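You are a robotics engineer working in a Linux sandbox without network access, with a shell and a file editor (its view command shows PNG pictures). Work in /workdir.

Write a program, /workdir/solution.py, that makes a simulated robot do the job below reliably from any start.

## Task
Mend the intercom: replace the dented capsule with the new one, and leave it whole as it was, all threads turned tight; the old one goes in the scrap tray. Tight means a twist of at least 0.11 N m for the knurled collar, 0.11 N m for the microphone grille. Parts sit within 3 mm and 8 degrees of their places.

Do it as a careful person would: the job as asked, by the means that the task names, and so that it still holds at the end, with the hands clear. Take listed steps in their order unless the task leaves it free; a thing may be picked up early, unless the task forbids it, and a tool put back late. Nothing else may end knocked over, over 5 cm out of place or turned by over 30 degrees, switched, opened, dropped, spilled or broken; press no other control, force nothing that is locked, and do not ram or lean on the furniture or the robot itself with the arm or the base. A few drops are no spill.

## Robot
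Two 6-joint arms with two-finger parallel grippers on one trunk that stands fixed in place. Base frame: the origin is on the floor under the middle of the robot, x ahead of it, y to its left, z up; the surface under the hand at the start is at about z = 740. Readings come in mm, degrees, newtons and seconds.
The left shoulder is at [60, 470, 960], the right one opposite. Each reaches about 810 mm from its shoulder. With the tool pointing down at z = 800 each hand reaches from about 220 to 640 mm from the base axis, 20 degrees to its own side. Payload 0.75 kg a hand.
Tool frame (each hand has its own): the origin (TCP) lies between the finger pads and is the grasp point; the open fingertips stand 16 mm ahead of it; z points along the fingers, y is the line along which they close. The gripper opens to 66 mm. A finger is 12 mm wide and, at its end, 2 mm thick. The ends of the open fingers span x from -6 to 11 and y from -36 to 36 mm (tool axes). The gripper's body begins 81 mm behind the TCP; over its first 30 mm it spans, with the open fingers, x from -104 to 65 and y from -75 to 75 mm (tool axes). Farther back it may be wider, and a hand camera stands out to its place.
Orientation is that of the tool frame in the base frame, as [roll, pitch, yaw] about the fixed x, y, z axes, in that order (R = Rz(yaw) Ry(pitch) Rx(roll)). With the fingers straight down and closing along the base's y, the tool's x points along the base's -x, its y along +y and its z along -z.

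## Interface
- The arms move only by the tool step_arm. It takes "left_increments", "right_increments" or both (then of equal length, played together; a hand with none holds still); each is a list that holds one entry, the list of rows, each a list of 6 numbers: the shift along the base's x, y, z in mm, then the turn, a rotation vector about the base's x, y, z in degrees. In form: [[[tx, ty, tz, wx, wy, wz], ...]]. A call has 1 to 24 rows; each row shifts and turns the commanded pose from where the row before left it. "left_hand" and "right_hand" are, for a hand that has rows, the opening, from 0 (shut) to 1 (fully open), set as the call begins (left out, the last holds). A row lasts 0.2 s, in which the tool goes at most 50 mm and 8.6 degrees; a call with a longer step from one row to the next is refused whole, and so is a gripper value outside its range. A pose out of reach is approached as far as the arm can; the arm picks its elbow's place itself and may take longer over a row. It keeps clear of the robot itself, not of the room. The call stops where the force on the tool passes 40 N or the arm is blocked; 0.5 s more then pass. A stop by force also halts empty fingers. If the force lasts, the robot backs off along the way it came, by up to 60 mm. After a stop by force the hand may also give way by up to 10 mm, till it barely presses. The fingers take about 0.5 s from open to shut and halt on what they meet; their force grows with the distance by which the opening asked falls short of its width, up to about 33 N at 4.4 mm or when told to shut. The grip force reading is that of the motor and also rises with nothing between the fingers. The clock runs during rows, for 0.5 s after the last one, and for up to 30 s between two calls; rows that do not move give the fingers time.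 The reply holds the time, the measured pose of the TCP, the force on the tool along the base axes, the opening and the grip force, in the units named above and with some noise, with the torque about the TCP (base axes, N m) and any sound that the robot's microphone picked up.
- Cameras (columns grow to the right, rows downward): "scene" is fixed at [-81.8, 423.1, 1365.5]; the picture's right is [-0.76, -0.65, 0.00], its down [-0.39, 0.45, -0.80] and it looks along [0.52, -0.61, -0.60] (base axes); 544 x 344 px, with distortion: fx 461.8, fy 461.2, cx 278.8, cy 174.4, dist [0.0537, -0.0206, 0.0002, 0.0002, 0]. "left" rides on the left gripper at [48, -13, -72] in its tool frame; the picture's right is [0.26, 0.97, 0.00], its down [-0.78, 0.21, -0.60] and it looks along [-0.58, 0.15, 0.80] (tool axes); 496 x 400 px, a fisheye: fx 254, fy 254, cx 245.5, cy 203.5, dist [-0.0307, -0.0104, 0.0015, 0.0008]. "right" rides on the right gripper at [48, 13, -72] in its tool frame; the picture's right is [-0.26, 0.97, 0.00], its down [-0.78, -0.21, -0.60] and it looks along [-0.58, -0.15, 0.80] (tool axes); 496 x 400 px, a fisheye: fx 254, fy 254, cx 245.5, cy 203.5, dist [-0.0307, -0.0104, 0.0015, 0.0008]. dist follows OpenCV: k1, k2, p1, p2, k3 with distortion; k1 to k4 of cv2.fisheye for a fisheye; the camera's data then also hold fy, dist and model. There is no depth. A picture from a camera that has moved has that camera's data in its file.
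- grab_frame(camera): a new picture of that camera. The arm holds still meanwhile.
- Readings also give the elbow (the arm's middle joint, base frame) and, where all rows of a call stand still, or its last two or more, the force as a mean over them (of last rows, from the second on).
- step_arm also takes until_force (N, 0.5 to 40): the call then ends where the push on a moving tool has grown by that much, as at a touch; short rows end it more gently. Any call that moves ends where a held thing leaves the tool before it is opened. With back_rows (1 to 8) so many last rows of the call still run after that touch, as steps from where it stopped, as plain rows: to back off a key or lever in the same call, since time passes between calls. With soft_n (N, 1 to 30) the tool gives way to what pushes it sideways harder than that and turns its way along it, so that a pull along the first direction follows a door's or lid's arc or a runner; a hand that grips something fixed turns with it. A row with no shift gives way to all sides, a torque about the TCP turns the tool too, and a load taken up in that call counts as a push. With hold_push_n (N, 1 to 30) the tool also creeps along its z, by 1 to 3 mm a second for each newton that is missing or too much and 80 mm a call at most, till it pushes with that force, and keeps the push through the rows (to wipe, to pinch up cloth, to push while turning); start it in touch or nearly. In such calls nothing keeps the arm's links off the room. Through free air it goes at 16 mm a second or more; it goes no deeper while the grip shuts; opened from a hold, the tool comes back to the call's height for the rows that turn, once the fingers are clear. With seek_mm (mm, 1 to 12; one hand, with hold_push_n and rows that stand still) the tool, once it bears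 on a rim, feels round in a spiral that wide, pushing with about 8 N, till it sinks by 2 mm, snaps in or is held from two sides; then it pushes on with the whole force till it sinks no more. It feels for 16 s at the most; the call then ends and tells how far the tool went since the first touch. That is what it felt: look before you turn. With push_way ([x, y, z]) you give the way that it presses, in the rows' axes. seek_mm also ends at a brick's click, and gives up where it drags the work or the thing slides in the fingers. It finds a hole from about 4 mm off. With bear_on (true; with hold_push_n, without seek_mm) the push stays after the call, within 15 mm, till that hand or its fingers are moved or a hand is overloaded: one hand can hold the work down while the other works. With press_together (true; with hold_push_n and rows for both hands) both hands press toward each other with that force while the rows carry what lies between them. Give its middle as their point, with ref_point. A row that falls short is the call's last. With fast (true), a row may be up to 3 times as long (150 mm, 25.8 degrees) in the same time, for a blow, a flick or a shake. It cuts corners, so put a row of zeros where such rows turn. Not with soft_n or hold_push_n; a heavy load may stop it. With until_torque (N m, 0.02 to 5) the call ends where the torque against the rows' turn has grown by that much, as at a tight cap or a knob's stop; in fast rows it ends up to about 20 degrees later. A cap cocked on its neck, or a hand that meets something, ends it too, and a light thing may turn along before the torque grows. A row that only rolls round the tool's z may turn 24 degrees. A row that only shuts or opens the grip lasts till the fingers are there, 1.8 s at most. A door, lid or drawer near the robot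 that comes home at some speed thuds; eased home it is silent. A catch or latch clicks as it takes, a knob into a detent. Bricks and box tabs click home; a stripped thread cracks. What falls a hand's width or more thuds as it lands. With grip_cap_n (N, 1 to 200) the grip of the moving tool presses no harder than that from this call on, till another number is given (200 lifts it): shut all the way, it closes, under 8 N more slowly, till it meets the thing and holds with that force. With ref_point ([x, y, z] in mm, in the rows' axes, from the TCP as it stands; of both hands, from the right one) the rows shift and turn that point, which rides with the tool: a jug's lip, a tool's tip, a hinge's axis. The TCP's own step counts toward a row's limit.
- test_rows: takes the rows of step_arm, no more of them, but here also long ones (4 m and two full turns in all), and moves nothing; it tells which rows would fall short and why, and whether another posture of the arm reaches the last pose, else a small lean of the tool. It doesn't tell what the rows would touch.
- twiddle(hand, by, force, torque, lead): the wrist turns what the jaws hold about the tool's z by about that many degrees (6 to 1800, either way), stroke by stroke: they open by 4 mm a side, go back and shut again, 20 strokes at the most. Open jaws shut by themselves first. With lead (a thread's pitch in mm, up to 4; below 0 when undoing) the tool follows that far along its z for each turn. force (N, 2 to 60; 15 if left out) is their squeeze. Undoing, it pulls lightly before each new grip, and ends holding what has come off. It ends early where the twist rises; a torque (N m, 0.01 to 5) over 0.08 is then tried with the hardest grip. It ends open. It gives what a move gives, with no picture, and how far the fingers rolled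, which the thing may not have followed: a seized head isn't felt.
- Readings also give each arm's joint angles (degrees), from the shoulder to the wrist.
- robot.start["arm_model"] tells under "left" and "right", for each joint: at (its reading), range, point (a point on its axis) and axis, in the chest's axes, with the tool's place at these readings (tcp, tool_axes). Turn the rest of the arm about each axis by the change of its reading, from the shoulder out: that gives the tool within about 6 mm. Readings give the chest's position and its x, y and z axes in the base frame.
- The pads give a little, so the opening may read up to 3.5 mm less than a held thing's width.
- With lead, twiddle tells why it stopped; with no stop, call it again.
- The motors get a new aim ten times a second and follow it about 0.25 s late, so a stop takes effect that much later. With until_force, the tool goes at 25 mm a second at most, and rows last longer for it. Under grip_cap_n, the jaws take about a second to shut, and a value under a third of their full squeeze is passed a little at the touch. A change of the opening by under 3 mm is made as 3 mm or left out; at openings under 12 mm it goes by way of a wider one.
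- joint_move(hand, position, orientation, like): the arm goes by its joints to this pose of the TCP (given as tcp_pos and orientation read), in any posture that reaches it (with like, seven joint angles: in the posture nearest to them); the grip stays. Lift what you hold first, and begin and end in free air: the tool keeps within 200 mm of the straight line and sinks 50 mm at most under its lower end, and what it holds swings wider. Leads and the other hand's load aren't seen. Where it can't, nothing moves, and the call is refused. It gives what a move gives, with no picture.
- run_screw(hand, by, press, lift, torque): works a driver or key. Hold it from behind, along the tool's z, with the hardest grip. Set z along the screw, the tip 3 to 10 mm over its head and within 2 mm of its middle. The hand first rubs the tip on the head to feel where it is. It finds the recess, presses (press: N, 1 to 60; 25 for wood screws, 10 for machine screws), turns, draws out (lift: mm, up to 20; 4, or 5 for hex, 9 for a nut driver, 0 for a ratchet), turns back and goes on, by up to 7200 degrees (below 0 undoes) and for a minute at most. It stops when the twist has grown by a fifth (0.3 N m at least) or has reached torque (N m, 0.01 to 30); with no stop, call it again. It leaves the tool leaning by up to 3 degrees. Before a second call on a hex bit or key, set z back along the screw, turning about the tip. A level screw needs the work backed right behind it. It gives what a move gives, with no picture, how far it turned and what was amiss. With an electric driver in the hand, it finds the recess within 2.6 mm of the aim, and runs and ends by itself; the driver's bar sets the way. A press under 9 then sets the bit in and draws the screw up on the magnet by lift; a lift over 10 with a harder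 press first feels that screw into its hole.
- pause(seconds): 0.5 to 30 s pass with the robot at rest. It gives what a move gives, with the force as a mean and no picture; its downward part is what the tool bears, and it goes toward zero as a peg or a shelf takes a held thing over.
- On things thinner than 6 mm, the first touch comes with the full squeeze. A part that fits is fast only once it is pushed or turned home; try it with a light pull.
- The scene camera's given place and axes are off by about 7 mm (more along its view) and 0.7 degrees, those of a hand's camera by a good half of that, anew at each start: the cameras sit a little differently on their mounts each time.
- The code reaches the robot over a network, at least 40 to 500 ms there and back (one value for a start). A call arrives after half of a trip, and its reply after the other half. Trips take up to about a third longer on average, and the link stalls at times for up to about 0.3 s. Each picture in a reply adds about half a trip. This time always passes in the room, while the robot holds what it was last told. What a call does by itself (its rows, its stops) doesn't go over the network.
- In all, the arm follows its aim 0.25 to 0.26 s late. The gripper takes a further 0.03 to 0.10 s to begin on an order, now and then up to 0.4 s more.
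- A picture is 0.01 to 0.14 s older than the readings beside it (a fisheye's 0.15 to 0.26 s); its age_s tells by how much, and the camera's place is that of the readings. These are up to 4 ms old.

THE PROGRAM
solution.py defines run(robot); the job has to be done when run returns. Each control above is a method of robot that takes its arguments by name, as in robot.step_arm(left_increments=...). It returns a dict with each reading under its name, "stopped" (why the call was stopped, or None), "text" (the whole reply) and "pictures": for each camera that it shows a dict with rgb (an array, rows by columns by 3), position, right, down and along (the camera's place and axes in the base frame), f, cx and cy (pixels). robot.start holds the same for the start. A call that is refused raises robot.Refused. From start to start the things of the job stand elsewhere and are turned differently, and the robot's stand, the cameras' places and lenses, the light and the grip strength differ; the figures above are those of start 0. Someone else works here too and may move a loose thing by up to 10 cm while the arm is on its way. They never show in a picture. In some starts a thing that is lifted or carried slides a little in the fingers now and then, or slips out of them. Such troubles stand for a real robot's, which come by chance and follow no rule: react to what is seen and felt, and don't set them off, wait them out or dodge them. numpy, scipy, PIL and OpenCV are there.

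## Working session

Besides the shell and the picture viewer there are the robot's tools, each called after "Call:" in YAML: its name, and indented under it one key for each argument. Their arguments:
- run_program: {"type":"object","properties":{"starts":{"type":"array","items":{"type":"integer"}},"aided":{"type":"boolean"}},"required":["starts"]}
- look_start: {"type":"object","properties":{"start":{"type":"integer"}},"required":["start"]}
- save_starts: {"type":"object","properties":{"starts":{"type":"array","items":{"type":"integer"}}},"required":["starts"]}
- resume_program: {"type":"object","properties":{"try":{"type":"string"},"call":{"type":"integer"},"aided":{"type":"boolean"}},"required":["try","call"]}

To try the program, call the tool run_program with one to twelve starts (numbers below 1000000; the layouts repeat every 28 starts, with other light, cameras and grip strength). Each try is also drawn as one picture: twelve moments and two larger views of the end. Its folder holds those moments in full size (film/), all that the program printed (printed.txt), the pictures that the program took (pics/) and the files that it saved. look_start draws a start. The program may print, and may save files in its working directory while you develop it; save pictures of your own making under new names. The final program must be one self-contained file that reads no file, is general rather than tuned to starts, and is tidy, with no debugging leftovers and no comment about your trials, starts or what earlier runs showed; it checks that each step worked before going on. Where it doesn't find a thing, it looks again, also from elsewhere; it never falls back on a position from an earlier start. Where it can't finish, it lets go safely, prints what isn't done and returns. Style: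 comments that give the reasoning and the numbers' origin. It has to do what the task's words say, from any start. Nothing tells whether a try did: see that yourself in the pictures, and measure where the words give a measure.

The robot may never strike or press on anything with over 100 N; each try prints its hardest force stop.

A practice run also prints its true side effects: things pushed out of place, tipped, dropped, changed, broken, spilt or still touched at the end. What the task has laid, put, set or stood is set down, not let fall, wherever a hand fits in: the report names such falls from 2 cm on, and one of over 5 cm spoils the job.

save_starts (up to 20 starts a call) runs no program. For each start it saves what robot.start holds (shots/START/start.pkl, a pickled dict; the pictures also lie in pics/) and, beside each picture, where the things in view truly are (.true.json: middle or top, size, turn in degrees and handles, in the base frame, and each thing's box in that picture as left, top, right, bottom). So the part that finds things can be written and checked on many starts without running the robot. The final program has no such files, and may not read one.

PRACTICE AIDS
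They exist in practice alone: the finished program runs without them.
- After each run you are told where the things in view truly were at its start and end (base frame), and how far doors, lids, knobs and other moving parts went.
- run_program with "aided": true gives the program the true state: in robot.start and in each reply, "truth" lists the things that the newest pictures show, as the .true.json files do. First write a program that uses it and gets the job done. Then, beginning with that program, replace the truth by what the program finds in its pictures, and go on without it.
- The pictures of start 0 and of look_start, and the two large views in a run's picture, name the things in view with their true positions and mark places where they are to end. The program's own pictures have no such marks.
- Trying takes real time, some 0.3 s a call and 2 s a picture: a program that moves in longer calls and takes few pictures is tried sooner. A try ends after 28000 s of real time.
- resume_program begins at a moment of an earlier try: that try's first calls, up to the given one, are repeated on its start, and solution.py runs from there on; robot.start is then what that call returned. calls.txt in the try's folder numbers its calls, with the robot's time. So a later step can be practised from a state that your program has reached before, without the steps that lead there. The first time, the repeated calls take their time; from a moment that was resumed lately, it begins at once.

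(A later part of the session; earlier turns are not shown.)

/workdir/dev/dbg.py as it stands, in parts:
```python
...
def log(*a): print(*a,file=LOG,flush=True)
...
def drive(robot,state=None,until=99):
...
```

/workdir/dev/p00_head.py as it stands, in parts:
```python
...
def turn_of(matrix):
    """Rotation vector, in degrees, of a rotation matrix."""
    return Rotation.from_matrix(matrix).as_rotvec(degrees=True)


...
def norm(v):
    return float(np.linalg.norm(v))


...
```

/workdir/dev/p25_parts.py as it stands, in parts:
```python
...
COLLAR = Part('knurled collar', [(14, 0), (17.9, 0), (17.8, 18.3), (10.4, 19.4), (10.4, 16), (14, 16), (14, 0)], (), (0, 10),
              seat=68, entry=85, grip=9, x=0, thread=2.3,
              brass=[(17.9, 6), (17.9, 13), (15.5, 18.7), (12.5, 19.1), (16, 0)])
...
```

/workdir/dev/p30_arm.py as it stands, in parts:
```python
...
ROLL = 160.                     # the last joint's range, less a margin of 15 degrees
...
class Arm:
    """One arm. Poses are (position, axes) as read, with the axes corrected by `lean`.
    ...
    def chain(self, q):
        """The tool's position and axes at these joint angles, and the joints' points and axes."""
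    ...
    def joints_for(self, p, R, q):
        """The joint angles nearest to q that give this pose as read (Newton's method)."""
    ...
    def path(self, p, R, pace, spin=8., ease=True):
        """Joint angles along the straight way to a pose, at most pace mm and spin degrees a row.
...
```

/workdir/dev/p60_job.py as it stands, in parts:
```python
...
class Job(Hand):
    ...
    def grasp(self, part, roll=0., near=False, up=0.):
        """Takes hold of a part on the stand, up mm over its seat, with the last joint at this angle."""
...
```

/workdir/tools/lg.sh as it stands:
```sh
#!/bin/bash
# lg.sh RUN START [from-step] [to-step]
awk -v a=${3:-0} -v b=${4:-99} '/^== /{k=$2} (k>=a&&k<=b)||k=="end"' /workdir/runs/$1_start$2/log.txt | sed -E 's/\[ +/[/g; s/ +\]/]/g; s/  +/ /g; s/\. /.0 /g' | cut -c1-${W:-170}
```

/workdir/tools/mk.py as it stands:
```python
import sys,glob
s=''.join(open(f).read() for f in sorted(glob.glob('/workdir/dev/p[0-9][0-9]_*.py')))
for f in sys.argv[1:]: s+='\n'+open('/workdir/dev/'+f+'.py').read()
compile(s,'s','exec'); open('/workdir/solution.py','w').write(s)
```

Call:
run_program:
  starts: [12,13,14,15,17,19,22,26]
  aided: true

```text
start 12: the program ran to its end; ended at 731 s after 425 calls; force stops 0; side effects: none; picture: runs/061_start12/film.png
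truly, at the start (base frame, mm): intercom microphone middle [340.0, -56.0, 778.0], turned -65.0 degrees; new capsule middle [334.0, -243.0, 752.0], turned -36.0 degrees; microphone grille middle [340.0, -56.0, 831.0], turned -65.0 degrees; scrap tray top [559.0, 3.0, 744.0], turned -162.0 degrees; capsule board middle [269.0, -284.0, 748.0], turned -128.0 degrees; scrap tray middle [559.0, 3.0, 751.0], turned -162.0 degrees; intercom leaflet middle [624.0, -246.0, 873.0], turned -139.0 degrees
truly, at the end (base frame, mm): intercom microphone middle [340.0, -56.0, 778.0], turned -65.0 degrees; pop filter middle [305.0, -176.0, 751.0], turned -131.0 degrees; new capsule middle [390.0, -506.0, 755.0], turned -23.0 degrees; knurled collar middle [340.0, -56.0, 818.0], turned -65.0 degrees; microphone grille middle [393.0, -180.0, 768.0], turned -4.0 degrees; dented capsule middle [340.0, -56.0, 825.0], turned -65.0 degrees; scrap tray top [559.0, 3.0, 744.0], turned -162.0 degrees; scrap tray middle [559.0, 3.0, 751.0], turned -162.0 degrees; capsule board middle [269.0, -284.0, 748.0], turned -128.0 degrees; intercom leaflet middle [624.0, -246.0, 873.0], turned -139.0 degrees
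226 Trying again, since the arm does not get to its place.
255 Trying again, since the arm does not get to its place.
284 Trying again, since the arm does not get to its place.
312 Trying again, since the arm does not get to its place.
340 Trying again, since the arm does not get to its place.
368 Trying again, since the arm does not get to its place.
396 Trying again, since the arm does not get to its place.
424 FAILED 5 take off the knurled collar Trouble('the arm does not get to its place')

start 13: the program ran to its end; ended at 1983 s after 1390 calls; force stops 0; side effects: wj capsule old is still touched; picture: runs/061_start13/film.png
truly, at the start (base frame, mm): intercom microphone middle [337.0, -92.0, 778.0], turned -102.0 degrees; new capsule middle [520.0, -207.0, 752.0], turned -60.0 degrees; microphone grille middle [337.0, -92.0, 831.0], turned -102.0 degrees; scrap tray top [468.0, 167.0, 744.0], turned -62.0 degrees; capsule board middle [444.0, -246.0, 748.0], turned -89.0 degrees; scrap tray middle [468.0, 167.0, 751.0], turned -62.0 degrees; intercom leaflet middle [677.0, -54.0, 873.0], turned -96.0 degrees
truly, at the end (base frame, mm): intercom microphone middle [328.0, -98.0, 778.0], turned -116.0 degrees; microphone grille middle [328.0, -98.0, 831.0], turned -34.0 degrees; dented capsule middle [348.0, -21.0, 946.0], turned 102.0 degrees; scrap tray top [468.0, 167.0, 744.0], turned -62.0 degrees; scrap tray middle [468.0, 167.0, 751.0], turned -62.0 degrees; capsule board middle [444.0, -246.0, 748.0], turned -89.0 degrees; intercom leaflet middle [677.0, -54.0, 873.0], turned -96.0 degrees
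654 Trying again, since the knurled collar went on cocked.
1326 Trying again, since there is no room for the hand.
1336 Trying again, since there is no room for the hand.
1348 Trying again, since there is no room for the hand.
1357 Trying again, since there is no room for the hand.
1365 Trying again, since there is no room for the hand.
1373 Trying again, since there is no room for the hand.
1381 Trying again, since there is no room for the hand.
1389 FAILED 12 scrap the dented capsule Trouble('there is no room for the hand')

start 14: the program ran to its end; ended at 1464 s after 836 calls; force stops 0; side effects: none; picture: runs/061_start14/film.png
truly, at the start (base frame, mm): intercom microphone middle [368.0, -101.0, 778.0], turned -124.0 degrees; new capsule middle [444.0, -293.0, 763.0], turned -173.0 degrees; microphone grille middle [368.0, -101.0, 831.0], turned -124.0 degrees; scrap tray top [417.0, 85.0, 744.0], turned -95.0 degrees; capsule board middle [409.0, -314.0, 748.0], turned -81.0 degrees; scrap tray middle [417.0, 85.0, 751.0], turned -95.0 degrees; intercom leaflet middle [616.0, -67.0, 873.0], turned -99.0 degrees; t-shirt middle [548.0, 355.0, 751.0], its own corners (two of the hem, then the upper outer ends) [[705.0, 400.0, 749.0], [705.0, 308.0, 750.0], [603.0, 255.0, 750.0], [603.0, 456.0, 750.0]], the middle of its top edge [731.0, 355.0, 742.0], 29% lying open
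truly, at the end (base frame, mm): intercom microphone middle [365.0, -107.0, 778.0], turned -128.0 degrees; new capsule middle [365.0, -107.0, 825.0], turned 150.0 degrees; microphone grille middle [365.0, -107.0, 831.0], turned -63.0 degrees; dented capsule middle [403.0, 67.0, 756.0], turned -2.0 degrees; scrap tray top [417.0, 84.0, 744.0], turned -95.0 degrees; scrap tray middle [417.0, 84.0, 751.0], turned -95.0 degrees; intercom leaflet middle [616.0, -67.0, 873.0], turned -99.0 degrees; capsule board middle [408.0, -315.0, 748.0], turned -81.0 degrees; t-shirt middle [548.0, 355.0, 751.0], its own corners (two of the hem, then the upper outer ends) [[705.0, 400.0, 749.0], [705.0, 308.0, 750.0], [603.0, 255.0, 750.0], [603.0, 456.0, 750.0]], the middle of its top edge [731.0, 355.0, 742.0], 29% lying open
836 done 836 1462

start 15: the program ran to its end; ended at 1649 s after 1085 calls; force stops 0; side effects: none; picture: runs/061_start15/film.png
truly, at the start (base frame, mm): intercom microphone middle [345.0, -91.0, 778.0], turned -41.0 degrees; new capsule middle [384.0, -234.0, 752.0], turned -111.0 degrees; microphone grille middle [345.0, -91.0, 831.0], turned -41.0 degrees; scrap tray top [448.0, 155.0, 744.0], turned -119.0 degrees; scrap tray middle [448.0, 155.0, 751.0], turned -119.0 degrees; capsule board middle [458.0, -250.0, 748.0], turned -83.0 degrees; intercom leaflet middle [662.0, -98.0, 873.0], turned -95.0 degrees
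truly, at the end (base frame, mm): intercom microphone middle [344.0, -91.0, 778.0], turned -40.0 degrees; pop filter middle [424.0, -366.0, 751.0], turned -78.0 degrees; new capsule middle [344.0, -91.0, 825.0], turned -52.0 degrees; knurled collar middle [344.0, -91.0, 820.0], turned -3.0 degrees; microphone grille middle [362.0, -308.0, 768.0], turned 18.0 degrees; scrap tray top [448.0, 155.0, 744.0], turned -119.0 degrees; capsule board middle [458.0, -250.0, 748.0], turned -83.0 degrees; scrap tray middle [448.0, 155.0, 751.0], turned -119.0 degrees; intercom leaflet middle [662.0, -98.0, 873.0], turned -95.0 degrees
532 Trying again, since the shock ring does not sit in its place.
620 Trying again, since the shock ring does not sit in its place.
719 Trying again, since the shock ring does not sit in its place.
857 Trying again, since the arm does not get to its place.
890 Trying again, since the arm does not get to its place.
922 Trying again, since the arm does not get to its place.
954 Trying again, since the arm does not get to its place.
985 Trying again, since the arm does not get to its place.
1017 Trying again, since the arm does not get to its place.
1050 Trying again, since the arm does not get to its place.
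1084 FAILED 9 put on the knurled collar Trouble('the arm does not get to its place')

start 17: the program ran to its end; ended at 1615 s after 1101 calls; force stops 0; side effects: none; picture: runs/061_start17/film.png
truly, at the start (base frame, mm): intercom microphone middle [433.0, -110.0, 778.0], turned -147.0 degrees; new capsule middle [504.0, -258.0, 755.0], turned -46.0 degrees; microphone grille middle [433.0, -110.0, 831.0], turned -147.0 degrees; scrap tray top [437.0, 67.0, 744.0], turned -99.0 degrees; scrap tray middle [437.0, 67.0, 751.0], turned -99.0 degrees; capsule board middle [464.0, -304.0, 748.0], turned -104.0 degrees; intercom leaflet middle [672.0, -69.0, 873.0], turned -100.0 degrees
truly, at the end (base frame, mm): intercom microphone middle [429.0, -112.0, 778.0], turned -147.0 degrees; new capsule middle [429.0, -112.0, 825.0], turned -162.0 degrees; microphone grille middle [429.0, -112.0, 833.0], turned -73.0 degrees; dented capsule middle [366.0, -321.0, 755.0], turned -103.0 degrees; scrap tray top [437.0, 67.0, 744.0], turned -99.0 degrees; scrap tray middle [437.0, 67.0, 751.0], turned -99.0 degrees; capsule board middle [464.0, -304.0, 748.0], turned -104.0 degrees; intercom leaflet middle [672.0, -69.0, 873.0], turned -100.0 degrees
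297 Trying again, since the dented capsule does not come out.
926 Trying again, since the arm does not get to its place.
951 Trying again, since the arm does not get to its place.
975 Trying again, since the arm does not get to its place.
1000 Trying again, since the arm does not get to its place.
1024 Trying again, since the arm does not get to its place.
1050 Trying again, since the arm does not get to its place.
1074 Trying again, since the arm does not get to its place.
1100 FAILED 11 put on the grille Trouble('the arm does not get to its place')

start 19: the program ran to its end; ended at 2792 s after 1915 calls; force stops 1, the hardest at 40 N; side effects: none; picture: runs/061_start19/film.png
truly, at the start (base frame, mm): intercom microphone middle [325.0, -155.0, 778.0], turned -40.0 degrees; new capsule middle [483.0, -286.0, 752.0], turned 176.0 degrees; microphone grille middle [325.0, -155.0, 831.0], turned -40.0 degrees; scrap tray top [443.0, 75.0, 744.0], turned -72.0 degrees; scrap tray middle [443.0, 75.0, 751.0], turned -72.0 degrees; capsule board middle [435.0, -344.0, 748.0], turned -123.0 degrees; intercom leaflet middle [661.0, -201.0, 873.0], turned -99.0 degrees
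truly, at the end (base frame, mm): intercom microphone middle [244.0, -186.0, 778.0], turned -180.0 degrees; new capsule middle [244.0, -186.0, 825.0], turned 15.0 degrees; microphone grille middle [244.0, -186.0, 831.0], turned -91.0 degrees; dented capsule middle [448.0, 79.0, 759.0], turned -9.0 degrees; scrap tray top [443.0, 75.0, 744.0], turned -72.0 degrees; capsule board middle [435.0, -344.0, 748.0], turned -123.0 degrees; scrap tray middle [443.0, 75.0, 751.0], turned -72.0 degrees; intercom leaflet middle [661.0, -201.0, 873.0], turned -99.0 degrees
516 Trying again, since the shock ring does not sit in its place.
790 Trying again, since the microphone is not where it was.
954 Trying again, since the microphone is not where it was.
1223 Trying again, since the arm does not get to its place.
1371 Trying again, since the arm does not get to its place.
1644 Trying again, since the arm does not get to its place.
1891 Trying again, since the microphone is not where it was.
1915 done 1915 2791

start 22: the program ran to its end; ended at 746 s after 379 calls; force stops 0; side effects: none; picture: runs/061_start22/film.png
truly, at the start (base frame, mm): intercom microphone middle [282.0, -38.0, 778.0], turned -122.0 degrees; new capsule middle [357.0, -207.0, 755.0], turned 177.0 degrees; microphone grille middle [282.0, -38.0, 831.0], turned -122.0 degrees; scrap tray top [401.0, 181.0, 744.0], turned -111.0 degrees; scrap tray middle [401.0, 181.0, 751.0], turned -111.0 degrees; capsule board middle [430.0, -262.0, 748.0], turned -90.0 degrees; intercom leaflet middle [622.0, -18.0, 873.0], turned -84.0 degrees
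truly, at the end (base frame, mm): intercom microphone middle [282.0, -38.0, 778.0], turned -121.0 degrees; pop filter middle [294.0, -168.0, 751.0], turned -162.0 degrees; new capsule middle [403.0, -397.0, 752.0], turned 22.0 degrees; knurled collar middle [282.0, -38.0, 818.0], turned -121.0 degrees; microphone grille middle [200.0, -300.0, 764.0], turned -171.0 degrees; dented capsule middle [282.0, -38.0, 825.0], turned -121.0 degrees; scrap tray top [401.0, 181.0, 744.0], turned -111.0 degrees; scrap tray middle [401.0, 181.0, 751.0], turned -111.0 degrees; capsule board middle [430.0, -262.0, 748.0], turned -90.0 degrees; intercom leaflet middle [622.0, -18.0, 873.0], turned -84.0 degrees; t-shirt middle [548.0, 405.0, 751.0], its own corners (two of the hem, then the upper outer ends) [[705.0, 450.0, 749.0], [705.0, 358.0, 750.0], [603.0, 305.0, 750.0], [603.0, 506.0, 750.0]], the middle of its top edge [731.0, 405.0, 742.0], 29% lying open
96 Trying again, since the arm was stopped on its way.
164 Trying again, since the arm does not get to its place.
195 Trying again, since the arm does not get to its place.
230 Trying again, since the arm does not get to its place.
261 Trying again, since the arm does not get to its place.
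289 Trying again, since the arm does not get to its place.
317 Trying again, since the arm does not get to its place.
345 Trying again, since the arm does not get to its place.
378 FAILED 5 take off the knurled collar Trouble('the arm does not get to its place')

start 26: the program ran to its end; ended at 1416 s after 916 calls; force stops 0; side effects: none; picture: runs/061_start26/film.png
truly, at the start (base frame, mm): intercom microphone middle [347.0, 4.0, 778.0], turned -168.0 degrees; new capsule middle [392.0, -171.0, 763.0], turned 8.0 degrees; microphone grille middle [347.0, 4.0, 831.0], turned -168.0 degrees; scrap tray top [375.0, 229.0, 744.0], turned -105.0 degrees; capsule board middle [425.0, -202.0, 748.0], turned -88.0 degrees; scrap tray middle [375.0, 229.0, 751.0], turned -105.0 degrees; intercom leaflet middle [611.0, -88.0, 873.0], turned -96.0 degrees
truly, at the end (base frame, mm): intercom microphone middle [346.0, 2.0, 778.0], turned -167.0 degrees; new capsule middle [346.0, 2.0, 825.0], turned 17.0 degrees; microphone grille middle [346.0, 2.0, 833.0], turned -101.0 degrees; dented capsule middle [381.0, -382.0, 755.0], turned 150.0 degrees; scrap tray top [375.0, 229.0, 744.0], turned -105.0 degrees; capsule board middle [425.0, -202.0, 748.0], turned -88.0 degrees; scrap tray middle [375.0, 229.0, 751.0], turned -105.0 degrees; intercom leaflet middle [611.0, -88.0, 873.0], turned -96.0 degrees; t-shirt middle [548.0, 455.0, 751.0], its own corners (two of the hem, then the upper outer ends) [[705.0, 500.0, 749.0], [705.0, 408.0, 750.0], [603.0, 355.0, 750.0], [603.0, 556.0, 750.0]], the middle of its top edge [731.0, 455.0, 742.0], 29% lying open
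747 Trying again, since the arm does not get to its place.
771 Trying again, since the arm does not get to its place.
795 Trying again, since the arm does not get to its place.
819 Trying again, since the arm does not get to its place.
843 Trying again, since the arm does not get to its place.
867 Trying again, since the arm does not get to its place.
891 Trying again, since the arm does not get to its place.
915 FAILED 11 put on the grille Trouble('the arm does not get to its place')
```

```bash
cd /workdir && W=200 tools/lg.sh 061 12 5 5 | head -24; W=200 tools/lg.sh 061 26 11 11 | sed -n '14,36p'; tail -22 runs/061_start26/log.txt | cut -c1-150 | head -14
```

```text
== 5 take off the knurled collar call 218 t 344 [interco 340 -56 778 y-65 t0]
 223 see mic [342.1 -63.7 742.1] d [-0.9 -0.4 0.7] tilt [-0.4 0.2] 0.83 0.80
!! 226 Trying again, since the arm does not get to its place.
 234 see mic [343.2 -62.4 742.7] d [0.2 0.5 1.1] tilt [0.0 -0.] 0.83 0.76
 237 see new ca [391.9 -507.3 735.8] d [3.6 -0.5 -5.4] tilt [0.4 2.4] 0.71 0.71
 241 see grille [395.7 -185.8 741.2] d [0.1 0.1 -0.7] tilt [-0.7 -0.6] 0.71 0.72
 241 sit pop filter [0.1 -0.0 0.4] 0.34 0.23
 245 see pop fi [307.0 -182.3 741.1] d [-1.4 -0.7 -0.8] tilt [0.5 -0.2] 1.00 0.93
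 251 see mic [342.1 -63.6 741.6] d [-0.8 -0.7 -1.1] tilt [-0.3 0.2] 0.83 0.80
!! 255 Trying again, since the arm does not get to its place.
 263 see mic [343.0 -62.3 741.7] d [0.1 0.3 0.3] tilt [0.1 -0.1] 0.81 0.75
 266 see new ca [389.4 -506.6 738.6] d [-2.6 0.8 2.8] tilt [0.1 2.2] 0.77 0.73
 270 see grille [395.8 -186.2 740.7] d [-0.1 -0.1 -0.5] tilt [-1.0 -0.9] 0.71 0.73
 270 sit pop filter [0.2 -0.0 -0.4] 0.29 0.23
 274 see pop fi [306.9 -182.0 740.2] d [0.1 0.4 -1.] tilt [0.1 0.7] 0.98 0.93
 280 see mic [342.0 -64.0 741.5] d [-0.6 -1.0 -0.3] tilt [-0.4 0.2] 0.83 0.79
!! 284 Trying again, since the arm does not get to its place.
 292 see mic [342.7 -63.1 741.9] d [-0.4 -0.1 -0.1] tilt [-0.0 -0.] 0.80 0.74
 295 see new ca [392.4 -507.2 735.5] d [2.6 -0.9 -3.1] tilt [0.8 1.1] 0.71 0.71
 299 see grille [396.6 -186.1 740.9] d [0.4 0.2 0.1] tilt [-1.1 -1.4] 0.71 0.78
 299 sit pop filter [0.1 -0.0 0.1] 0.28 0.22
 303 see pop fi [306.5 -181.9 740.2] d [-0.4 0.2 0.] tilt [-0.2 0.5] 0.98 0.93
 309 see mic [342.1 -63.9 741.9] d [-0.3 -0.3 0.] tilt [-0.4 0.2] 0.83 0.80
!! 312 Trying again, since the arm does not get to its place.
 706 held grille [0.5 -0.0 38.7] -0.1 w 49.0 <[-0.0 -0.0 0.] -0 0.90 0.89> <[0.1 -0.0 -0.] 0 0.89 0.89> [microph 347 1 882 y-104 t0]
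 706 see mic [345.0 4.3 739.9] d [-0.6 0.0 0.1] tilt [0.2 0.1] 0.94 0.61
 727 feel False 891.5->848.1 of 849.6 -0.3/2 -0.5/2 0.2/2 0.0/2 0.0/2 -1.5/2 -0.1/2 -0.2/2 -1.5/1 lat [1.5 -1.9]
 727 short 0.31
 734 feel True 849.8->842.2 of 836.7 0.5/3 -0.4/2 1.1/2 0.8/3 2.5/5 3.6/7 lat [-0.2 0.]
 734 short -0.69
 lowered True sag [0.2, -0.11, 0.82, -0.25, 0.25, 0.17] [0.09, 0.04, -0.07, -0.06, -0.16, 0.11]
 737 let go grille [345.1 4.1 803.5] [0.2 0.]
 739 see mic [345.1 4.5 741.4] d [-0.3 0.6 1.5] tilt [-0.1 -0.1] 0.84 0.84
 739 sit grille [-0.2 -0.2 0.2] 0.86 0.87
 744 see mic [343.8 4.8 739.7] d [-0.8 -0.4 -1.7] tilt [0.3 0.1] 0.69 0.74
!! 747 Trying again, since the arm does not get to its place.
 755 see mic [345.1 4.4 741.8] d [0.4 0.2 1.8] tilt [-0.0 -0.1] 0.82 0.83
 759 see dented [380.7 -380.9 739.6] d [1.7 0.4 -1.] tilt [1.0 1.6] 0.84 0.86
 763 see mic [345.2 4.7 741.5] d [0.1 0.2 -0.3] tilt [-0.0 -0.1] 0.84 0.83
 763 sit grille [-0.1 -0.2 0.2] 0.86 0.86
 768 see mic [343.7 4.9 739.9] d [-0.8 -0.3 -1.6] tilt [0.2 0.2] 0.71 0.74
!! 771 Trying again, since the arm does not get to its place.
 779 see mic [344.8 3.4 741.7] d [-0.8 -1.8 1.4] tilt [-0.2 -0.1] 0.81 0.83
 783 see dented [380.4 -381.0 740.6] d [-0.2 -0.3 1.] tilt [1.5 1.6] 0.77 0.81
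 787 see mic [345.2 4.4 741.5] d [0.3 0.8 -0.1] tilt [-0.1 -0.1] 0.84 0.84
 787 sit grille [-0.1 -0.1 0.2] 0.85 0.86
 792 see mic [344.3 4.9 739.8] d [-0.5 -0.3 -1.8] tilt [0.3 0.1] 0.71 0.75
  879 see dented [ 380.6 -380.9  739.6] d [-0.1  0.2  0. ] tilt [1.2 1.7] 0.85 0.86
  883 see mic [345.    4.4 741.6] d [-0.1  0.1 -0.1] tilt [-0.  -0.1] 0.84 0.83
  883 sit grille [-0.1 -0.1  0.2] 0.84 0.85
  888 see mic [344.1   4.7 739.5] d [-0.6 -0.4 -2.1] tilt [0.3 0.1] 0.69 0.74
!! 891 Trying again, since the arm does not get to its place.
  899 see mic [345.1   4.6 741.4] d [0.3 1.2 1.4] tilt [ 0.  -0.1] 0.84 0.83
  903 see dented [ 380.5 -380.9  739.4] d [ 0.  -0.  -0.2] tilt [1.2 1.9] 0.76 0.80
  907 see mic [345.4   4.5 741.7] d [0.2 0.2 0.3] tilt [-0.1 -0.1] 0.84 0.83
  907 sit grille [-0.  -0.2  0.2] 0.84 0.85
  912 see mic [344.    4.7 740.9] d [-0.6 -0.4 -0.7] tilt [0.2 0.3] 0.78 0.77
rip + 30), 12, 0))
  File "solution.py", line 1361, in close_on_mic
    return self.close_in(self.mic(), height, x, R, lambda view, _, radius: self.see_mic(view, radius), backs)
           ~~~~~~~~~~~~~^^^^^^^^^^^^^^^^^^^^^^^^^^^^^^^^^^^^^^^^^^^^^^^^^^^^^^^^^^^^^^^^^^^^^^^^^^^^^^^^^^^^^
```

```bash
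cd /workdir && cp runs/061_start12/step5_218.pkl st.pkl && cat > dev/b9.py <<'E'
def run(robot):
    job=drive(robot,'/workdir/st.pkl',until=0); a=job.arm; r2=lambda v:np.round(v,2).tolist()
    f=a.follow
    def fo(path,**k):
        r=f(path,**k); qa=a.joints_for(*a.aim,a.q)
        log('F',len(path),'dq',r2(path[-1]-path[0]),'miss',r2(path[-1]-a.q),'dp',a.p-a.chain(path[-1])[0],'sag',r2(a.sag),'slack',r2(a.slack),'q',a.q,'raw',np.array(a.reply['right_joint angles'])); return r
    a.follow=fo; log('usual',r2(a.usual[0]),r2(a.usual[1]),'sag',r2(a.sag))
    try: job.grasp(COLLAR,ROLL)
    except Trouble as t: log(t)
E
python3 tools/mk.py dbg b9
```

```text
(no output)
```

Call:
resume_program:
  try: "061_start12"
  call: 218
  aided: true

```text
start 12: the program ran to its end; ended at 362 s after 10 calls; force stops 0; side effects: none; picture: runs/062_start12/film.png
truly, at the start (base frame, mm): intercom microphone middle [340.0, -56.0, 778.0], turned -65.0 degrees; new capsule middle [334.0, -243.0, 752.0], turned -36.0 degrees; microphone grille middle [340.0, -56.0, 831.0], turned -65.0 degrees; scrap tray top [559.0, 3.0, 744.0], turned -162.0 degrees; capsule board middle [269.0, -284.0, 748.0], turned -128.0 degrees; scrap tray middle [559.0, 3.0, 751.0], turned -162.0 degrees; intercom leaflet middle [624.0, -246.0, 873.0], turned -139.0 degrees
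truly, at the end (base frame, mm): intercom microphone middle [340.0, -56.0, 778.0], turned -65.0 degrees; pop filter middle [305.0, -176.0, 751.0], turned -131.0 degrees; new capsule middle [390.0, -506.0, 755.0], turned -23.0 degrees; knurled collar middle [340.0, -56.0, 818.0], turned -65.0 degrees; microphone grille middle [393.0, -180.0, 768.0], turned -4.0 degrees; dented capsule middle [340.0, -56.0, 825.0], turned -65.0 degrees; scrap tray top [559.0, 3.0, 744.0], turned -162.0 degrees; scrap tray middle [559.0, 3.0, 751.0], turned -162.0 degrees; capsule board middle [269.0, -284.0, 748.0], turned -128.0 degrees; intercom leaflet middle [624.0, -246.0, 873.0], turned -139.0 degrees
219 done 219 0
```

```bash
cd /workdir && W=330 tools/lg.sh 062 12 | tail -n +3
```

```text
usual [0.09, -1.19, -0.4, -0.02, -0.06, 0.04] [0.09, 0.86, 0.42, 0.09, 0.22, 0.13] sag [-0.31, -0.46, 0.8, 0.98, -1.06, -0.46]
F 4 dq [0.0, -7.07, -3.53, 0.07, 10.59, -0.12] miss [-0.35, -0.17, 0.35, 0.07, -0.14, -0.79] dp [-0.7 2.5 0.4] sag [-0.31, -0.64, 0.8, 0.98, -1.06, -0.46] slack [0.23, 0.5, 0.48, 0.23, 0.25, 0.29] q [49.4 15.2 105.5 -0.6 61.4 65.6] raw [49.3 15.3 0.0 105.4 -0.6 61.5 65.5]
F 18 dq [5.43, 18.98, -31.37, 1.63, 12.14, 96.37] miss [0.16, -1.29, 2.75, -0.56, -3.13, 0.34] dp [0.3 1.3 2.7] sag [-0.15, -1.92, 0.8, 0.42, -1.06, -0.12] slack [0.23, 0.5, 0.48, 0.23, 0.25, 0.29] q [54.6 35.5 71.4 1.6 76.7 161.6] raw [54.6 35.5 0.0 71.3 1.6 76.8 161.6]
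F 2 dq [0.19, -1.23, 2.88, -0.59, -3.38, 0.37] miss [-0.12, -1.0, 2.98, 0.14, -3.04, -0.29] dp [1.3 2.9 6.2] sag [-0.2, -2.43, 0.8, 0.49, -1.06, -0.26] slack [0.17, 1.0, 0.74, 0.16, 0.42, 0.15] q [54.9 35.3 71.3 0.9 76.4 162.3] raw [54.9 35.3 0.0 71.3 0.9 76.4 162.3]
 224 see mic [341.7 -63.5 742.] d [-1.2 -0.3 0.6] tilt [-0.4 0.3] 0.81 0.78
F 11 dq [-0.02, 1.64, 5.9, 0.17, -8.6, -0.3] miss [-0.02, -0.01, 2.19, 0.05, -2.64, -0.27] dp [1.6 2.4 10.6] sag [-0.2, -2.43, 0.8, 0.52, -1.06, -0.42] slack [0.17, 1.0, 0.74, 0.16, 0.42, 0.15] q [54.9 36.9 75.0 1.0 70.4 162.3] raw [54.9 37.0 0.0 74.9 1.0 70.5 162.3]
F 4 dq [-0.02, -0.01, 2.19, 0.05, -2.64, -0.27] miss [-0.02, 0.01, 2.22, 0.08, -2.78, -0.28] dp [1.5 2.1 10.9] sag [-0.2, -2.43, 0.8, 0.55, -1.06, -0.46] slack [0.17, 1.0, 0.74, 0.19, 0.42, 0.23] q [54.9 36.9 75.0 1.0 70.6 162.3] raw [54.9 37.0 0.0 74.9 0.9 70.6 162.3]
F 4 dq [-0.02, 0.01, 2.22, 0.08, -2.78, -0.28] miss [-0.03, -0.0, 2.01, -0.16, -2.76, 0.4] dp [0.2 1.7 9.8] sag [-0.2, -2.43, 0.8, 0.5, -1.06, -0.34] slack [0.17, 1.0, 0.74, 0.14, 0.42, 0.11] q [54.9 36.9 75.2 1.2 70.5 161.6] raw [54.9 36.9 0.0 75.1 1.2 70.6 161.6]
F 2 dq [0.0, 1.0, 0.0, 0.0, 0.0, 0.0] miss [-0.01, 0.26, 2.37, -0.03, -3.12, -0.09] dp [1.2 2.2 13.9] sag [-0.2, -2.37, 0.8, 0.5, -1.06, -0.34] slack [0.17, 1.06, 0.74, 0.14, 0.42, 0.11] q [54.9 37.7 72.8 1.2 73.7 161.7] raw [54.9 37.7 0.0 72.7 1.2 73.7 161.7]
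the arm does not get to its place
```

```bash
cd /workdir && cat > dev/b10.py <<'E'
SAG=SAG*20
_send=Arm.send
def send(a,goals,**k):
    p0,R0=a.aim; n0=a.robot.n; r=_send(a,goals,**k)
    if a.hand=='right':
        f=sys._getframe(1); names=[]
        while f and len(names)<3: names.append(f.f_code.co_name); f=f.f_back
        log('S',a.robot.n,len(goals),'/'.join(names),np.round(a.aim[0]-p0),f'{norm(turn_of(a.aim[1]@R0.T)):.0f}','lag',np.round(a.joints_for(*a.aim,a.q)-a.q,1),'d',a.aim[0]-a.p)
    return r
Arm.send=send
def run(robot): drive(robot,until=4)
E
python3 tools/mk.py dbg b10
```

```text
(no output)
```

Call:
run_program:
  starts: [12]
  aided: true

```text
start 12: the program ran to its end; ended at 330 s after 207 calls; force stops 0; side effects: none; picture: runs/063_start12/film.png
truly, at the start (base frame, mm): intercom microphone middle [340.0, -56.0, 778.0], turned -65.0 degrees; new capsule middle [334.0, -243.0, 752.0], turned -36.0 degrees; microphone grille middle [340.0, -56.0, 831.0], turned -65.0 degrees; scrap tray top [559.0, 3.0, 744.0], turned -162.0 degrees; capsule board middle [269.0, -284.0, 748.0], turned -128.0 degrees; scrap tray middle [559.0, 3.0, 751.0], turned -162.0 degrees; intercom leaflet middle [624.0, -246.0, 873.0], turned -139.0 degrees
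truly, at the end (base frame, mm): intercom microphone middle [340.0, -56.0, 778.0], turned -66.0 degrees; pop filter middle [340.0, -56.0, 838.0], turned -65.0 degrees; new capsule middle [389.0, -503.0, 755.0], turned -21.0 degrees; knurled collar middle [340.0, -56.0, 818.0], turned -66.0 degrees; microphone grille middle [436.0, -121.0, 768.0], turned -63.0 degrees; scrap tray top [559.0, 3.0, 744.0], turned -162.0 degrees; scrap tray middle [559.0, 3.0, 751.0], turned -162.0 degrees; intercom leaflet middle [624.0, -246.0, 873.0], turned -139.0 degrees; capsule board middle [269.0, -284.0, 748.0], turned -128.0 degrees
207 done 207 330
```

```bash
cd /workdir && W=130 tools/lg.sh 063 12 | grep "^S\|>>" | grep -v "feel\|follow/settle" | sed 's/follow\///; s/\.0 / /g; s/\.\]/]/g' | cut -c3- | head -110
```

```text
4 1 grip/survey/g [0 0 0] 0 lag [-0 -0.2 -0.1 0.1 0 -0] d [-0.1 0 2]
5 13 go/survey [58 -234 -38] 1 lag [-0.3 -0.5 -0.7 -0.1 -0 -0.1] d [3.3 -1 6.2]
7 12 go/survey [3 230 7] 1 lag [0.2 -0.4 -1.1 0 0.1 0.1] d [1.7 3.5 8.9]
9 11 go/survey [-64 182 2] 1 lag [-0 -0.3 -1.5 -0.1 0.4 0.1] d [1.3 1.1 10.9]
11 14 go/travel [35 -68 -66] 55 lag [0 -1.3 -0.6 0 0.2 0.1] d [0.9 2.1 14.3]
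12 4 go/travel [-2 -2 3] 0 lag [0.1 -1.2 -0.4 0 -0.1 -0.1] d [0.7 2.2 12.3]
14 9 measure_slack/survey [-12 9 18] 2 lag [-0.1 -1.4 -0.4 0.2 -0.3 -0.2] d [1.2 1.8 14]
15 9 measure_slack/survey [24 -19 -35] 4 lag [0.1 -0.6 -0.7 -0.1 0 0] d [1.3 3 8.5]
16 9 measure_slack/survey [-24 19 35] 4 lag [-0 -1.2 -0.9 0.2 0.1 0] d [1.4 2.7 15.6]
17 9 measure_slack/survey [24 -19 -35] 4 lag [-0.1 -0.8 -0.6 0 0.2 0] d [1.9 1.7 9.8]
18 9 measure_slack/survey [-24 19 35] 4 lag [-0 -1.4 -0.5 0.2 -0 0] d [0.7 2 14.7]
19 9 measure_slack/survey [24 -19 -35] 4 lag [0.1 -1.2 0 -0.1 -0.3 -0.1] d [0.2 1.6 10]
20 5 go/travel [-11 10 14] 2 lag [-0 -1.1 -0.1 -0.1 -0.2 -0.2] d [1.5 0.8 10]
22 6 go/travel [12 9 -42] 2 lag [-0.2 -0.8 -1 0.1 0.4 -0] d [3.5 2.5 12.2]
24 4 go/travel [1 2 -8] 0 lag [-0.1 -1.2 -0.5 0.1 -0.1 0.1] d [2.9 3 13.4]
26 4 go/travel [-0 0 11] 3 lag [-0.1 -1.5 -0.5 0.2 0 0] d [2.1 2.8 15.8]
28 1 grip/locate/g [0 0 0] 0 lag [-0.1 -1.4 -0.6 0.2 0.1 0] d [2.1 2.7 15.5]
29 12 go/travel [-69 -230 1] 15 lag [-0.3 -0.3 0 0 -0 -0.3] d [1.2 -1.2 1.4]
30 4 go/travel [-2 -4 -8] 1 lag [-0.3 -1.1 0.1 0.1 -0.2 -0.2] d [1.5 -0.3 5]
33 1 grip/pick/stand_up [0 0 0] 0 lag [-0.3 -1.1 0.1 0.1 -0.2 -0.2] d [1.5 -0.2 5]
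34 6 go/travel [58 35 -3] 11 lag [-0.2 -0.5 -0.5 0.1 -0.3 -0.5] d [4.4 2 5.3]
35 9 go/travel [4 4 -90] 1 lag [-0.1 -0.7 -0.3 0.1 0.1 -0.2] d [2.9 2.1 5.6]
37 11 go/settle [-3 0 -36] 0 lag [-0 -0.7 -0.4 0.1 -0.1 0.1] d [4.6 3.6 5.8]
40 6 go/settle [0 0 -11] 0 lag [-0 -0.6 -0.1 0.1 0.2 -0] d [2 1.7 4.5]
41 4 go/settle [-0 -1 -0] 0 lag [-0.1 -0.6 -0.4 0.1 -0 -0.3] d [4.5 3.1 5.3]
49 1 grip/shut/g [0 0 0] 0 lag [-0.2 -0.7 -0.3 0 0.1 -0.3] d [4.1 1.9 5.2]
50 1 grip/shut/g [0 0 0] 0 lag [-0.2 -0.7 -0.3 0 0.1 -0.3] d [4 1.8 5.2]
51 8 go/pick [-0 0 30] 0 lag [-0.1 -1.1 -0.5 -0.1 0.2 -0] d [5.4 3.2 8.5]
54 8 go/travel [-2 -2 112] 0 lag [0.3 -0.7 -0.8 -0.2 0.1 0.6] d [3.2 4.4 8]
56 21 go/travel [43 -323 -1] 156 lag [-0.1 -0.6 -0.5 0.1 -0.1 0] d [3.6 -1.5 5.5]
57 10 go/travel [0 1 -108] 1 lag [-0.1 -0.6 -0.4 0.1 0 0.1] d [4.1 -1.3 4.9]
59 7 go/settle [-1 1 -15] 0 lag [-0 -0.7 -0.1 0.3 -0.1 -0.4] d [3.4 -0.4 4.3]
73 3 push/g/relax [3 -0 5] 0 lag [-0.1 -0.7 -0.2 0.3 -0 -0.2] d [4.1 -1.3 4.6]
74 1 grip/let_go/g [0 0 0] 0 lag [-0.1 -0.7 -0.2 -0.1 -0 0.2] d [3.8 -2 4.6]
75 11 go/let_go [0 2 45] 0 lag [-0 -0.9 -0.2 0.1 0 -0.4] d [3.6 -1.1 5.8]
76 20 go/travel [-1 0 46] 90 lag [0.1 -0.6 -0.3 0.1 -0.1 0.1] d [3.9 0.1 4.8]
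77 4 go/travel [6 2 -1] 0 lag [-0.1 -0.5 -0.5 -0.1 -0.3 0.4] d [4.9 -2.4 4.9]
80 1 grip/pick/stand_up [0 0 0] 0 lag [-0.1 -0.5 -0.5 -0.1 -0.3 0.4] d [4.7 -2.3 4.8]
81 5 go/travel [-1 2 49] 0 lag [0.1 -0.6 -0.6 0.1 0.2 -0.1] d [3.5 -0.1 6.1]
82 19 go/travel [-14 -40 0] 95 lag [0 -0.5 -0.5 0.1 0.2 0.2] d [2.6 -1.4 4.9]
83 10 go/travel [1 -0 -107] 1 lag [-0 -0.6 -0.3 0.4 0.1 -0.1] d [3.7 -2.1 4.7]
85 12 go/settle [10 27 -24] 0 lag [0.2 -0.9 -0.1 0.1 0.1 -0.1] d [3.5 -1.2 5.3]
88 6 go/settle [2 5 -8] 1 lag [0.1 -0.5 -0.4 0.3 -0.1 -0] d [5.1 -2.4 3.8]
92 1 grip/shut/g [0 0 0] 0 lag [0.2 -0.7 -0.3 0 -0.1 0.5] d [4 -2 4.2]
93 1 grip/shut/g [0 0 0] 0 lag [0.1 -0.7 -0.3 0 0 0.5] d [3.8 -2.1 4.4]
94 8 go/pick [0 1 30] 1 lag [0.1 -1.1 -0.2 0.1 0.1 -0.1] d [3.9 -1.5 6.7]
97 8 go/travel [-2 2 111] 0 lag [0.3 -0.9 -0.1 0.3 -0.3 0.1] d [3.3 0.3 5.4]
99 40 go/travel [13 58 -2] 174 lag [0.1 -1 -0 0.4 -0.1 0] d [2.3 -0.1 5.8]
100 10 go/travel [1 -1 -103] 0 lag [-0.2 -0.8 -0.2 0.1 0.2 0.2] d [2.7 -2.4 5.3]
102 7 go/settle [-1 0 -15] 0 lag [-0.1 -0.9 -0.3 0 0.2 0.2] d [3.6 -2.6 5.8]
110 3 push/g/relax [-1 0 4] 0 lag [0 -0.8 -0.2 0.1 0.2 0.2] d [3.4 -1.7 5.4]
111 1 grip/let_go/g [0 0 0] 0 lag [0 -0.8 -0.2 0.1 0.2 0.2] d [3.4 -1.7 5.4]
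112 11 go/let_go [-4 -38 24] 0 lag [0 -1.1 -0 0.1 -0 0.1] d [2.9 -1.7 6]
113 7 go/travel [-2 1 105] 0 lag [-0 -1 0.1 -0 0.2 -0.3] d [-0 -0.4 5.8]
115 38 go/travel [-76 54 -2] 103 lag [0.1 -0.3 -0.6 -0.1 0.2 0.1] d [3.1 0.1 3.6]
116 7 go/travel [3 -0 -50] 0 lag [-0.1 -0.9 -0.2 0 0.2 -0.1] d [2.5 -0.8 4.8]
118 1 grip/grasp/unscrew [0 0 0] 0 lag [-0.1 -0.9 -0.2 -0.1 0.1 0.2] d [2.5 -0.8 4.7]
119 5 go/travel [-1 0 51] 0 lag [0.3 -0.9 -0 0.1 0 0.5] d [1.3 1.6 4.4]
121 32 go/travel [25 429 4] 101 lag [0.2 -0.6 -0.9 0 0.1 0.3] d [1.3 4.6 9.1]
122 4 go/travel [-0 4 1] 1 lag [-0.1 -0.9 -0.4 0.1 -0 0] d [2.2 2 10]
124 14 go/settle [1 -1 -48] 0 lag [-0.1 -0.9 -0.1 0.1 -0 0.1] d [1.7 1.6 8.1]
125 4 go/settle [-0 -1 -1] 0 lag [-0.1 -1 -0.2 -0.1 0.1 0.3] d [2.2 1.6 9.7]
127 6 go/settle [-0 0 -11] 0 lag [-0 -0.9 -0.1 -0 -0 0.1] d [1.8 2 8.6]
130 1 grip/shut/g [0 0 0] 0 lag [0.1 -0.9 -0.4 -0 0.2 0.2] d [1.4 2.8 9.2]
131 1 grip/shut/g [0 0 0] 0 lag [0.1 -0.9 -0.3 -0.1 0.1 0.4] d [1.4 2.7 9.2]
132 3 push/g/unscrew [-3 -7 -18] 2 lag [-0.1 0.6 0.7 -0.1 -0.3 0.2] d [-1.6 -4.2 -8.7]
133 4 roll/unscrew/g [0 0 0] 60 lag [-0.1 0.5 0.5 -0.1 0 -0.7] d [-1.3 -4.1 -6.4]
134 1 twist/g/unscrew [0 0 0] 0 lag [-0.1 0.4 0.5 -0.1 0 -0.4] d [-1.3 -4.1 -6.4]
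135 1 twist/g/unscrew [0 0 0] 0 lag [-0.1 0.4 0.5 -0.1 0 -0.4] d [-1.3 -4.1 -6.4]
136 1 twist/g/unscrew [0 0 0] 0 lag [-0.1 0.4 0.5 -0.1 0 -0.4] d [-1.3 -4.1 -6.4]
137 3 push/g/unscrew [3 7 15] 2 lag [-0.1 -0.9 -0.2 0 -0.1 0.3] d [2.2 2.4 8.8]
138 14 roll/unscrew/g [0 0 0] 98 lag [-0 -0.8 -0.2 0 -0 -0.4] d [2.1 2.4 8.3]
139 3 push/g/relax [-0 -0 0] 1 lag [-0.1 -0.9 -0.3 0 0.1 0.3] d [2.1 2.3 8.8]
140 1 grip/let_go/g [0 0 0] 0 lag [-0.1 -0.9 -0.4 0.1 0.1 -0.1] d [2.4 2.9 9.4]
141 1 grip/grasp/unscrew [0 0 0] 0 lag [-0.1 -0.9 -0.4 0.1 0.1 -0.1] d [2.4 3 9.4]
142 16 roll/grasp/unscrew [0 0 0] 41 lag [-0.1 -1 -0.3 -0 -0.2 0.1] d [3 3.3 9.9]
143 4 go/settle [-1 0 2] 2 lag [0.1 -1.1 -0.3 0.1 -0.1 -0.1] d [1.6 4.1 11]
144 4 go/settle [-0 0 1] 0 lag [0.1 -1.2 -0.4 -0.1 0.2 0.1] d [1.5 3.6 11.8]
145 4 go/settle [-0 0 1] 0 lag [0.1 -1.2 -0.4 0 0.3 -0.1] d [1.5 3.6 12.5]
160 1 grip/shut/g [0 0 0] 0 lag [0.1 -1.3 -0.2 0 -0.2 0.1] d [1.9 3.7 11.9]
161 1 grip/shut/g [0 0 0] 0 lag [0.1 -1.3 -0.2 0 -0.2 0.1] d [1.9 3.8 11.9]
162 17 roll/unscrew/g [0 0 0] 38 lag [0 -1.2 -0.2 0.1 -0.2 -0.5] d [1.8 3.7 11.5]
163 3 push/g/relax [0 0 1] 1 lag [0.1 -1.2 -0.4 -0.1 0 0.1] d [2.3 3.8 12.2]
164 1 grip/let_go/g [0 0 0] 0 lag [0.1 -1.2 -0.4 0.2 0 0] d [1.7 4.2 12.2]
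165 1 grip/grasp/unscrew [0 0 0] 0 lag [0.1 -1.2 -0.4 0.2 0 0] d [1.7 4.1 12.1]
166 16 roll/grasp/unscrew [0 0 0] 41 lag [0 -1.2 -0.5 0 0.2 0.5] d [1.9 3.6 12.2]
167 4 go/settle [-0 0 -0] 2 lag [-0.1 -1.1 -0.4 0.1 -0.2 -0.1] d [3.8 3.6 11.6]
180 1 grip/shut/g [0 0 0] 0 lag [-0 -1.2 -0.4 0.1 -0.1 0.2] d [2.5 3.8 12.2]
181 1 grip/shut/g [0 0 0] 0 lag [-0 -1.2 -0.4 0.1 -0.1 0.2] d [2.5 3.8 12.2]
182 17 roll/unscrew/g [0 0 0] 39 lag [0.1 -1.1 -0.4 -0.1 -0 -0.3] d [2.5 4 12.1]
183 11 go/lift_off [1 -0 11] 1 lag [-0 -1.1 -0.8 0 0.3 0] d [3.3 4.2 13.8]
184 7 rock/lift_off/unscrew [-0 -0 0] 12 lag [0 -1.4 -0.4 -0.1 -0 0.1] d [2.7 3.6 13.6]
185 7 rock/lift_off/unscrew [0 0 0] 12 lag [0 -1.1 -0.5 -0.1 0 0] d [2.8 3.7 12]
187 16 go/lift_off [-1 -1 48] 0 lag [-0 -1.2 -0.9 0 0.2 0.2] d [2.8 3.5 14.9]
190 4 go/travel [-0 -0 3] 0 lag [-0.1 -1.3 -0.5 0.1 -0 0.1] d [2.3 3 14.2]
192 42 go/travel [97 -62 0] 126 lag [0 -1 -0.9 -0.1 0.2 0.1] d [3.3 2.8 13.6]
193 10 go/travel [2 2 -103] 0 lag [0.1 -1.8 0.1 -0.1 -0.4 0.1] d [4.1 3.8 15.5]
195 6 go/settle [-1 -1 -13] 0 lag [0.1 -1.3 -0.2 -0 -0 0] d [3.4 3.7 12.4]
196 4 go/settle [-0 -0 -1] 0 lag [0.1 -1.5 -0.3 -0.1 -0.2 -0.1] d [5 4.8 15.2]
204 3 push/g/relax [2 2 12] 1 lag [0 -1.4 -0.5 -0 0.2 -0.1] d [4.8 4.5 14.9]
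205 1 grip/let_go/g [0 0 0] 0 lag [-0 -1.4 -0.5 0 0.1 -0.1] d [5.1 4.7 14.8]
206 11 go/let_go [-2 -1 45] 0 lag [0.1 -1.3 -0.3 -0.1 0 -0.1] d [2.8 3.5 13.3]
```

```bash
cd /workdir && python3 tools/sm.py 061 | grep -v "does not get to\|no room" | cut -c1-330; W=200 tools/lg.sh 061 12 4 4
```

```text
12 lift 12 19; short ; sit p0/.23 p-0/.23 p0/.22 p0/.22 p-0/.24 p-0/.22 p-1/.23; tw ; snap 
      >> 201 step_arm stopped in row 1 (right hand): the held thing left the tool; the commanded pose is now the measured one
13 lift 12 6 12 10 12; short 5 ~2 -0|22 ~17 1|2 13 ~7 0 1 4 ~-0|-2|3 -0; sit n-0/.71 s1/.74 k4/.76 k0/.1 k0/.74 p0/.92 g0/.84; tw 24:24* 56:47* 55:26*; snap 14
      !! 654 Trying again, since the knurled collar went on cocked.
      >> 875 step_arm stopped in row 1 (right hand): the held thing left the tool; the commanded pose is now the measured one
14 lift 14 5 14 14; short -1|-1|2 0|-2|3 -1; sit n0/.66 s2/.75 k3/.76 p1/.82 g0/.8; tw 53:24* 56:54*; snap 14
      >> 566 step_arm stopped in row 1 (right hand): the held thing left the tool; the commanded pose is now the measured one
15 lift 15 11 10 13; short -0|21 ~15 -0|2 0; sit n-0/.65 s4/.76 s3/.77 s4/.66 k0/.13 s5/.67 s5/.75 s5/.73 k-0/.12 s5/.72 s4/.67 s4/.67 k0/.11 s5/.67 s1/.65 k3/.72 p-0/.36 k1/.68 p-0/.37 k1/.74 p-1/.34 k1/.74 p-1/.34 k1/.74 p-0/.32 k4/.74 p0/.35 k0/.77 p-0/.35 k0/.78; tw ; snap 18
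      >> 508 step_arm stopped in row 1 (right hand): the held thing left the tool; the commanded pose is now the measured one
      >> 527 step_arm stopped in row 1 (right hand): the held thing left the tool; the commanded pose is now the measured one
      !! 532 Trying again, since the shock ring does not sit in its place.
      !! 620 Trying again, since the shock ring does not sit in its place.
      !! 719 Trying again, since the shock ring does not sit in its place.
17 lift 10 12 9 -0 10; short 5 ~5 5 ~5 5 ~5 5 6 ~6 6 ~6 6 ~6 6 0|22 ~14 0|2 4 ~-0|-1|3 -0; sit k-3/.13 n0/.67 s1/.76 k0/.73 p-0/.93 g0/.85 g0/.87 g0/.85 g0/.85 g0/.87 g0/.87 g0/.84 g0/.85; tw 56:58*; snap 22
      !! 297 Trying again, since the dented capsule does not come out.
      >> 803 step_arm stopped in row 1 (right hand): the held thing left the tool; the commanded pose is now the measured one
19 tray -2,6 z759; lift 12 10 10 10; short -0|0|1 0|-1|2 -0; sit n0/.67 s4/.72 s4/.7 s4/.69 k13/.11 s4/.69 s4/.64 s-0/.69 k1/.74 p0/.29 k-0/.74 p0/.34 k1/.7 p0/.93 g0/.87 g0/.86 g0/.87 g0/.85; tw 67:47* 97:30*; snap 18
      >> 469 step_arm stopped in row 1 (right hand): the held thing left the tool; the commanded pose is now the measured one
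      >> 492 step_arm stopped in row 1 (right hand): the held thing left the tool; the commanded pose is now the measured one
      !! 516 Trying again, since the shock ring does not sit in its place.
      >> 575 step_arm stopped in row 1 (right hand): the force on the tool passed its limit at 40 N (the readings are from after the sto
      !! 790 Trying again, since the microphone is not where it was.
      !! 954 Trying again, since the microphone is not where it was.
      >> 1104 step_arm stopped in row 1 (right hand): the held thing left the tool; the commanded pose is now the measured one
      !! 1891 Trying again, since the microphone is not where it was.
22 lift 6 8; short ; sit g7/.22 p-2/.25 p-2/.26 p-2/.24 p-1/.22 p-2/.24 p-3/.24 p-1/.24; tw ; snap 
      >> 96 step_arm heard: thud | stopped in row 23 (right hand): the held thing left the tool; the commanded pose is now the measured 
      !! 96 Trying again, since the arm was stopped on its way.
26 lift 13 12 10 12; short 5 ~4 4 ~-1|-0|3 5 ~-1|-1|0 -1; sit n-1/.79 s1/.65 k0/.73 p0/.89 g0/.87 g0/.86 g0/.86 g0/.86 g0/.85 g0/.86 g0/.85 g0/.85; tw 73:34*; snap 18
      >> 639 step_arm stopped in row 1 (right hand): the held thing left the tool; the commanded pose is now the measured one
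== 4 take off the pop filter call 187 t 298 [interco 340 -56 778 y-65 t0]
 192 see mic [342.9 -62.5 741.7] d [0.7 0.9 0.1] tilt [0.1 0.] 0.88 0.75
 194 see mic [343.1 -62.4 741.7] d [0.2 0.2 0.] tilt [0.0 -0.] 0.91 0.78
 199 see mic [343.2 -62.4 741.6] d [-0.0 0.0 -0.1] tilt [0.0 -0.1] 0.91 0.76
 >> 201 step_arm stopped in row 1 (right hand): the held thing left the tool; the commanded pose is now the measured one
 202 shut pop fi [2.9 0.0 22.6] w 31.1 p [344.7 -59.7 852.5] q [1.1 70.5 2.4]
 206 lift [18.5 -0.1] 0.86
 208 held pop fi [5.5 -0.0 22.1] -0.3 w 33.0 <[2.6 -0.1 -0.4] -0 0.91 0.94> <[3.3 -0.1 0.5] 9 0.97 0.98> [pop fil 341 -53 868 y-65 t7]
 208 see mic [343.2 -62.4 741.4] d [0.2 -0.3 -0.2] tilt [0.2 0.] 0.88 0.72
 choose 6 [310.6 -186.0 763.9] yaw -11 lean 0
 212 held pop fi [5.6 -0.0 22.1] -0.3 w 33.0 <[0.0 -0.1 -0.1] -0 0.94 0.95> <[0.7 -0.2 1.] 10 1.00 0.99> [pop fil 302 -180 774 y-130 t8]
 215 feel True 772.3->773.5 of 760.8 2.6/2 lat [2.8 3.2]
 218 let go pop fi [308.5 -181.7 751.4] [-0.1 -0.6]
```

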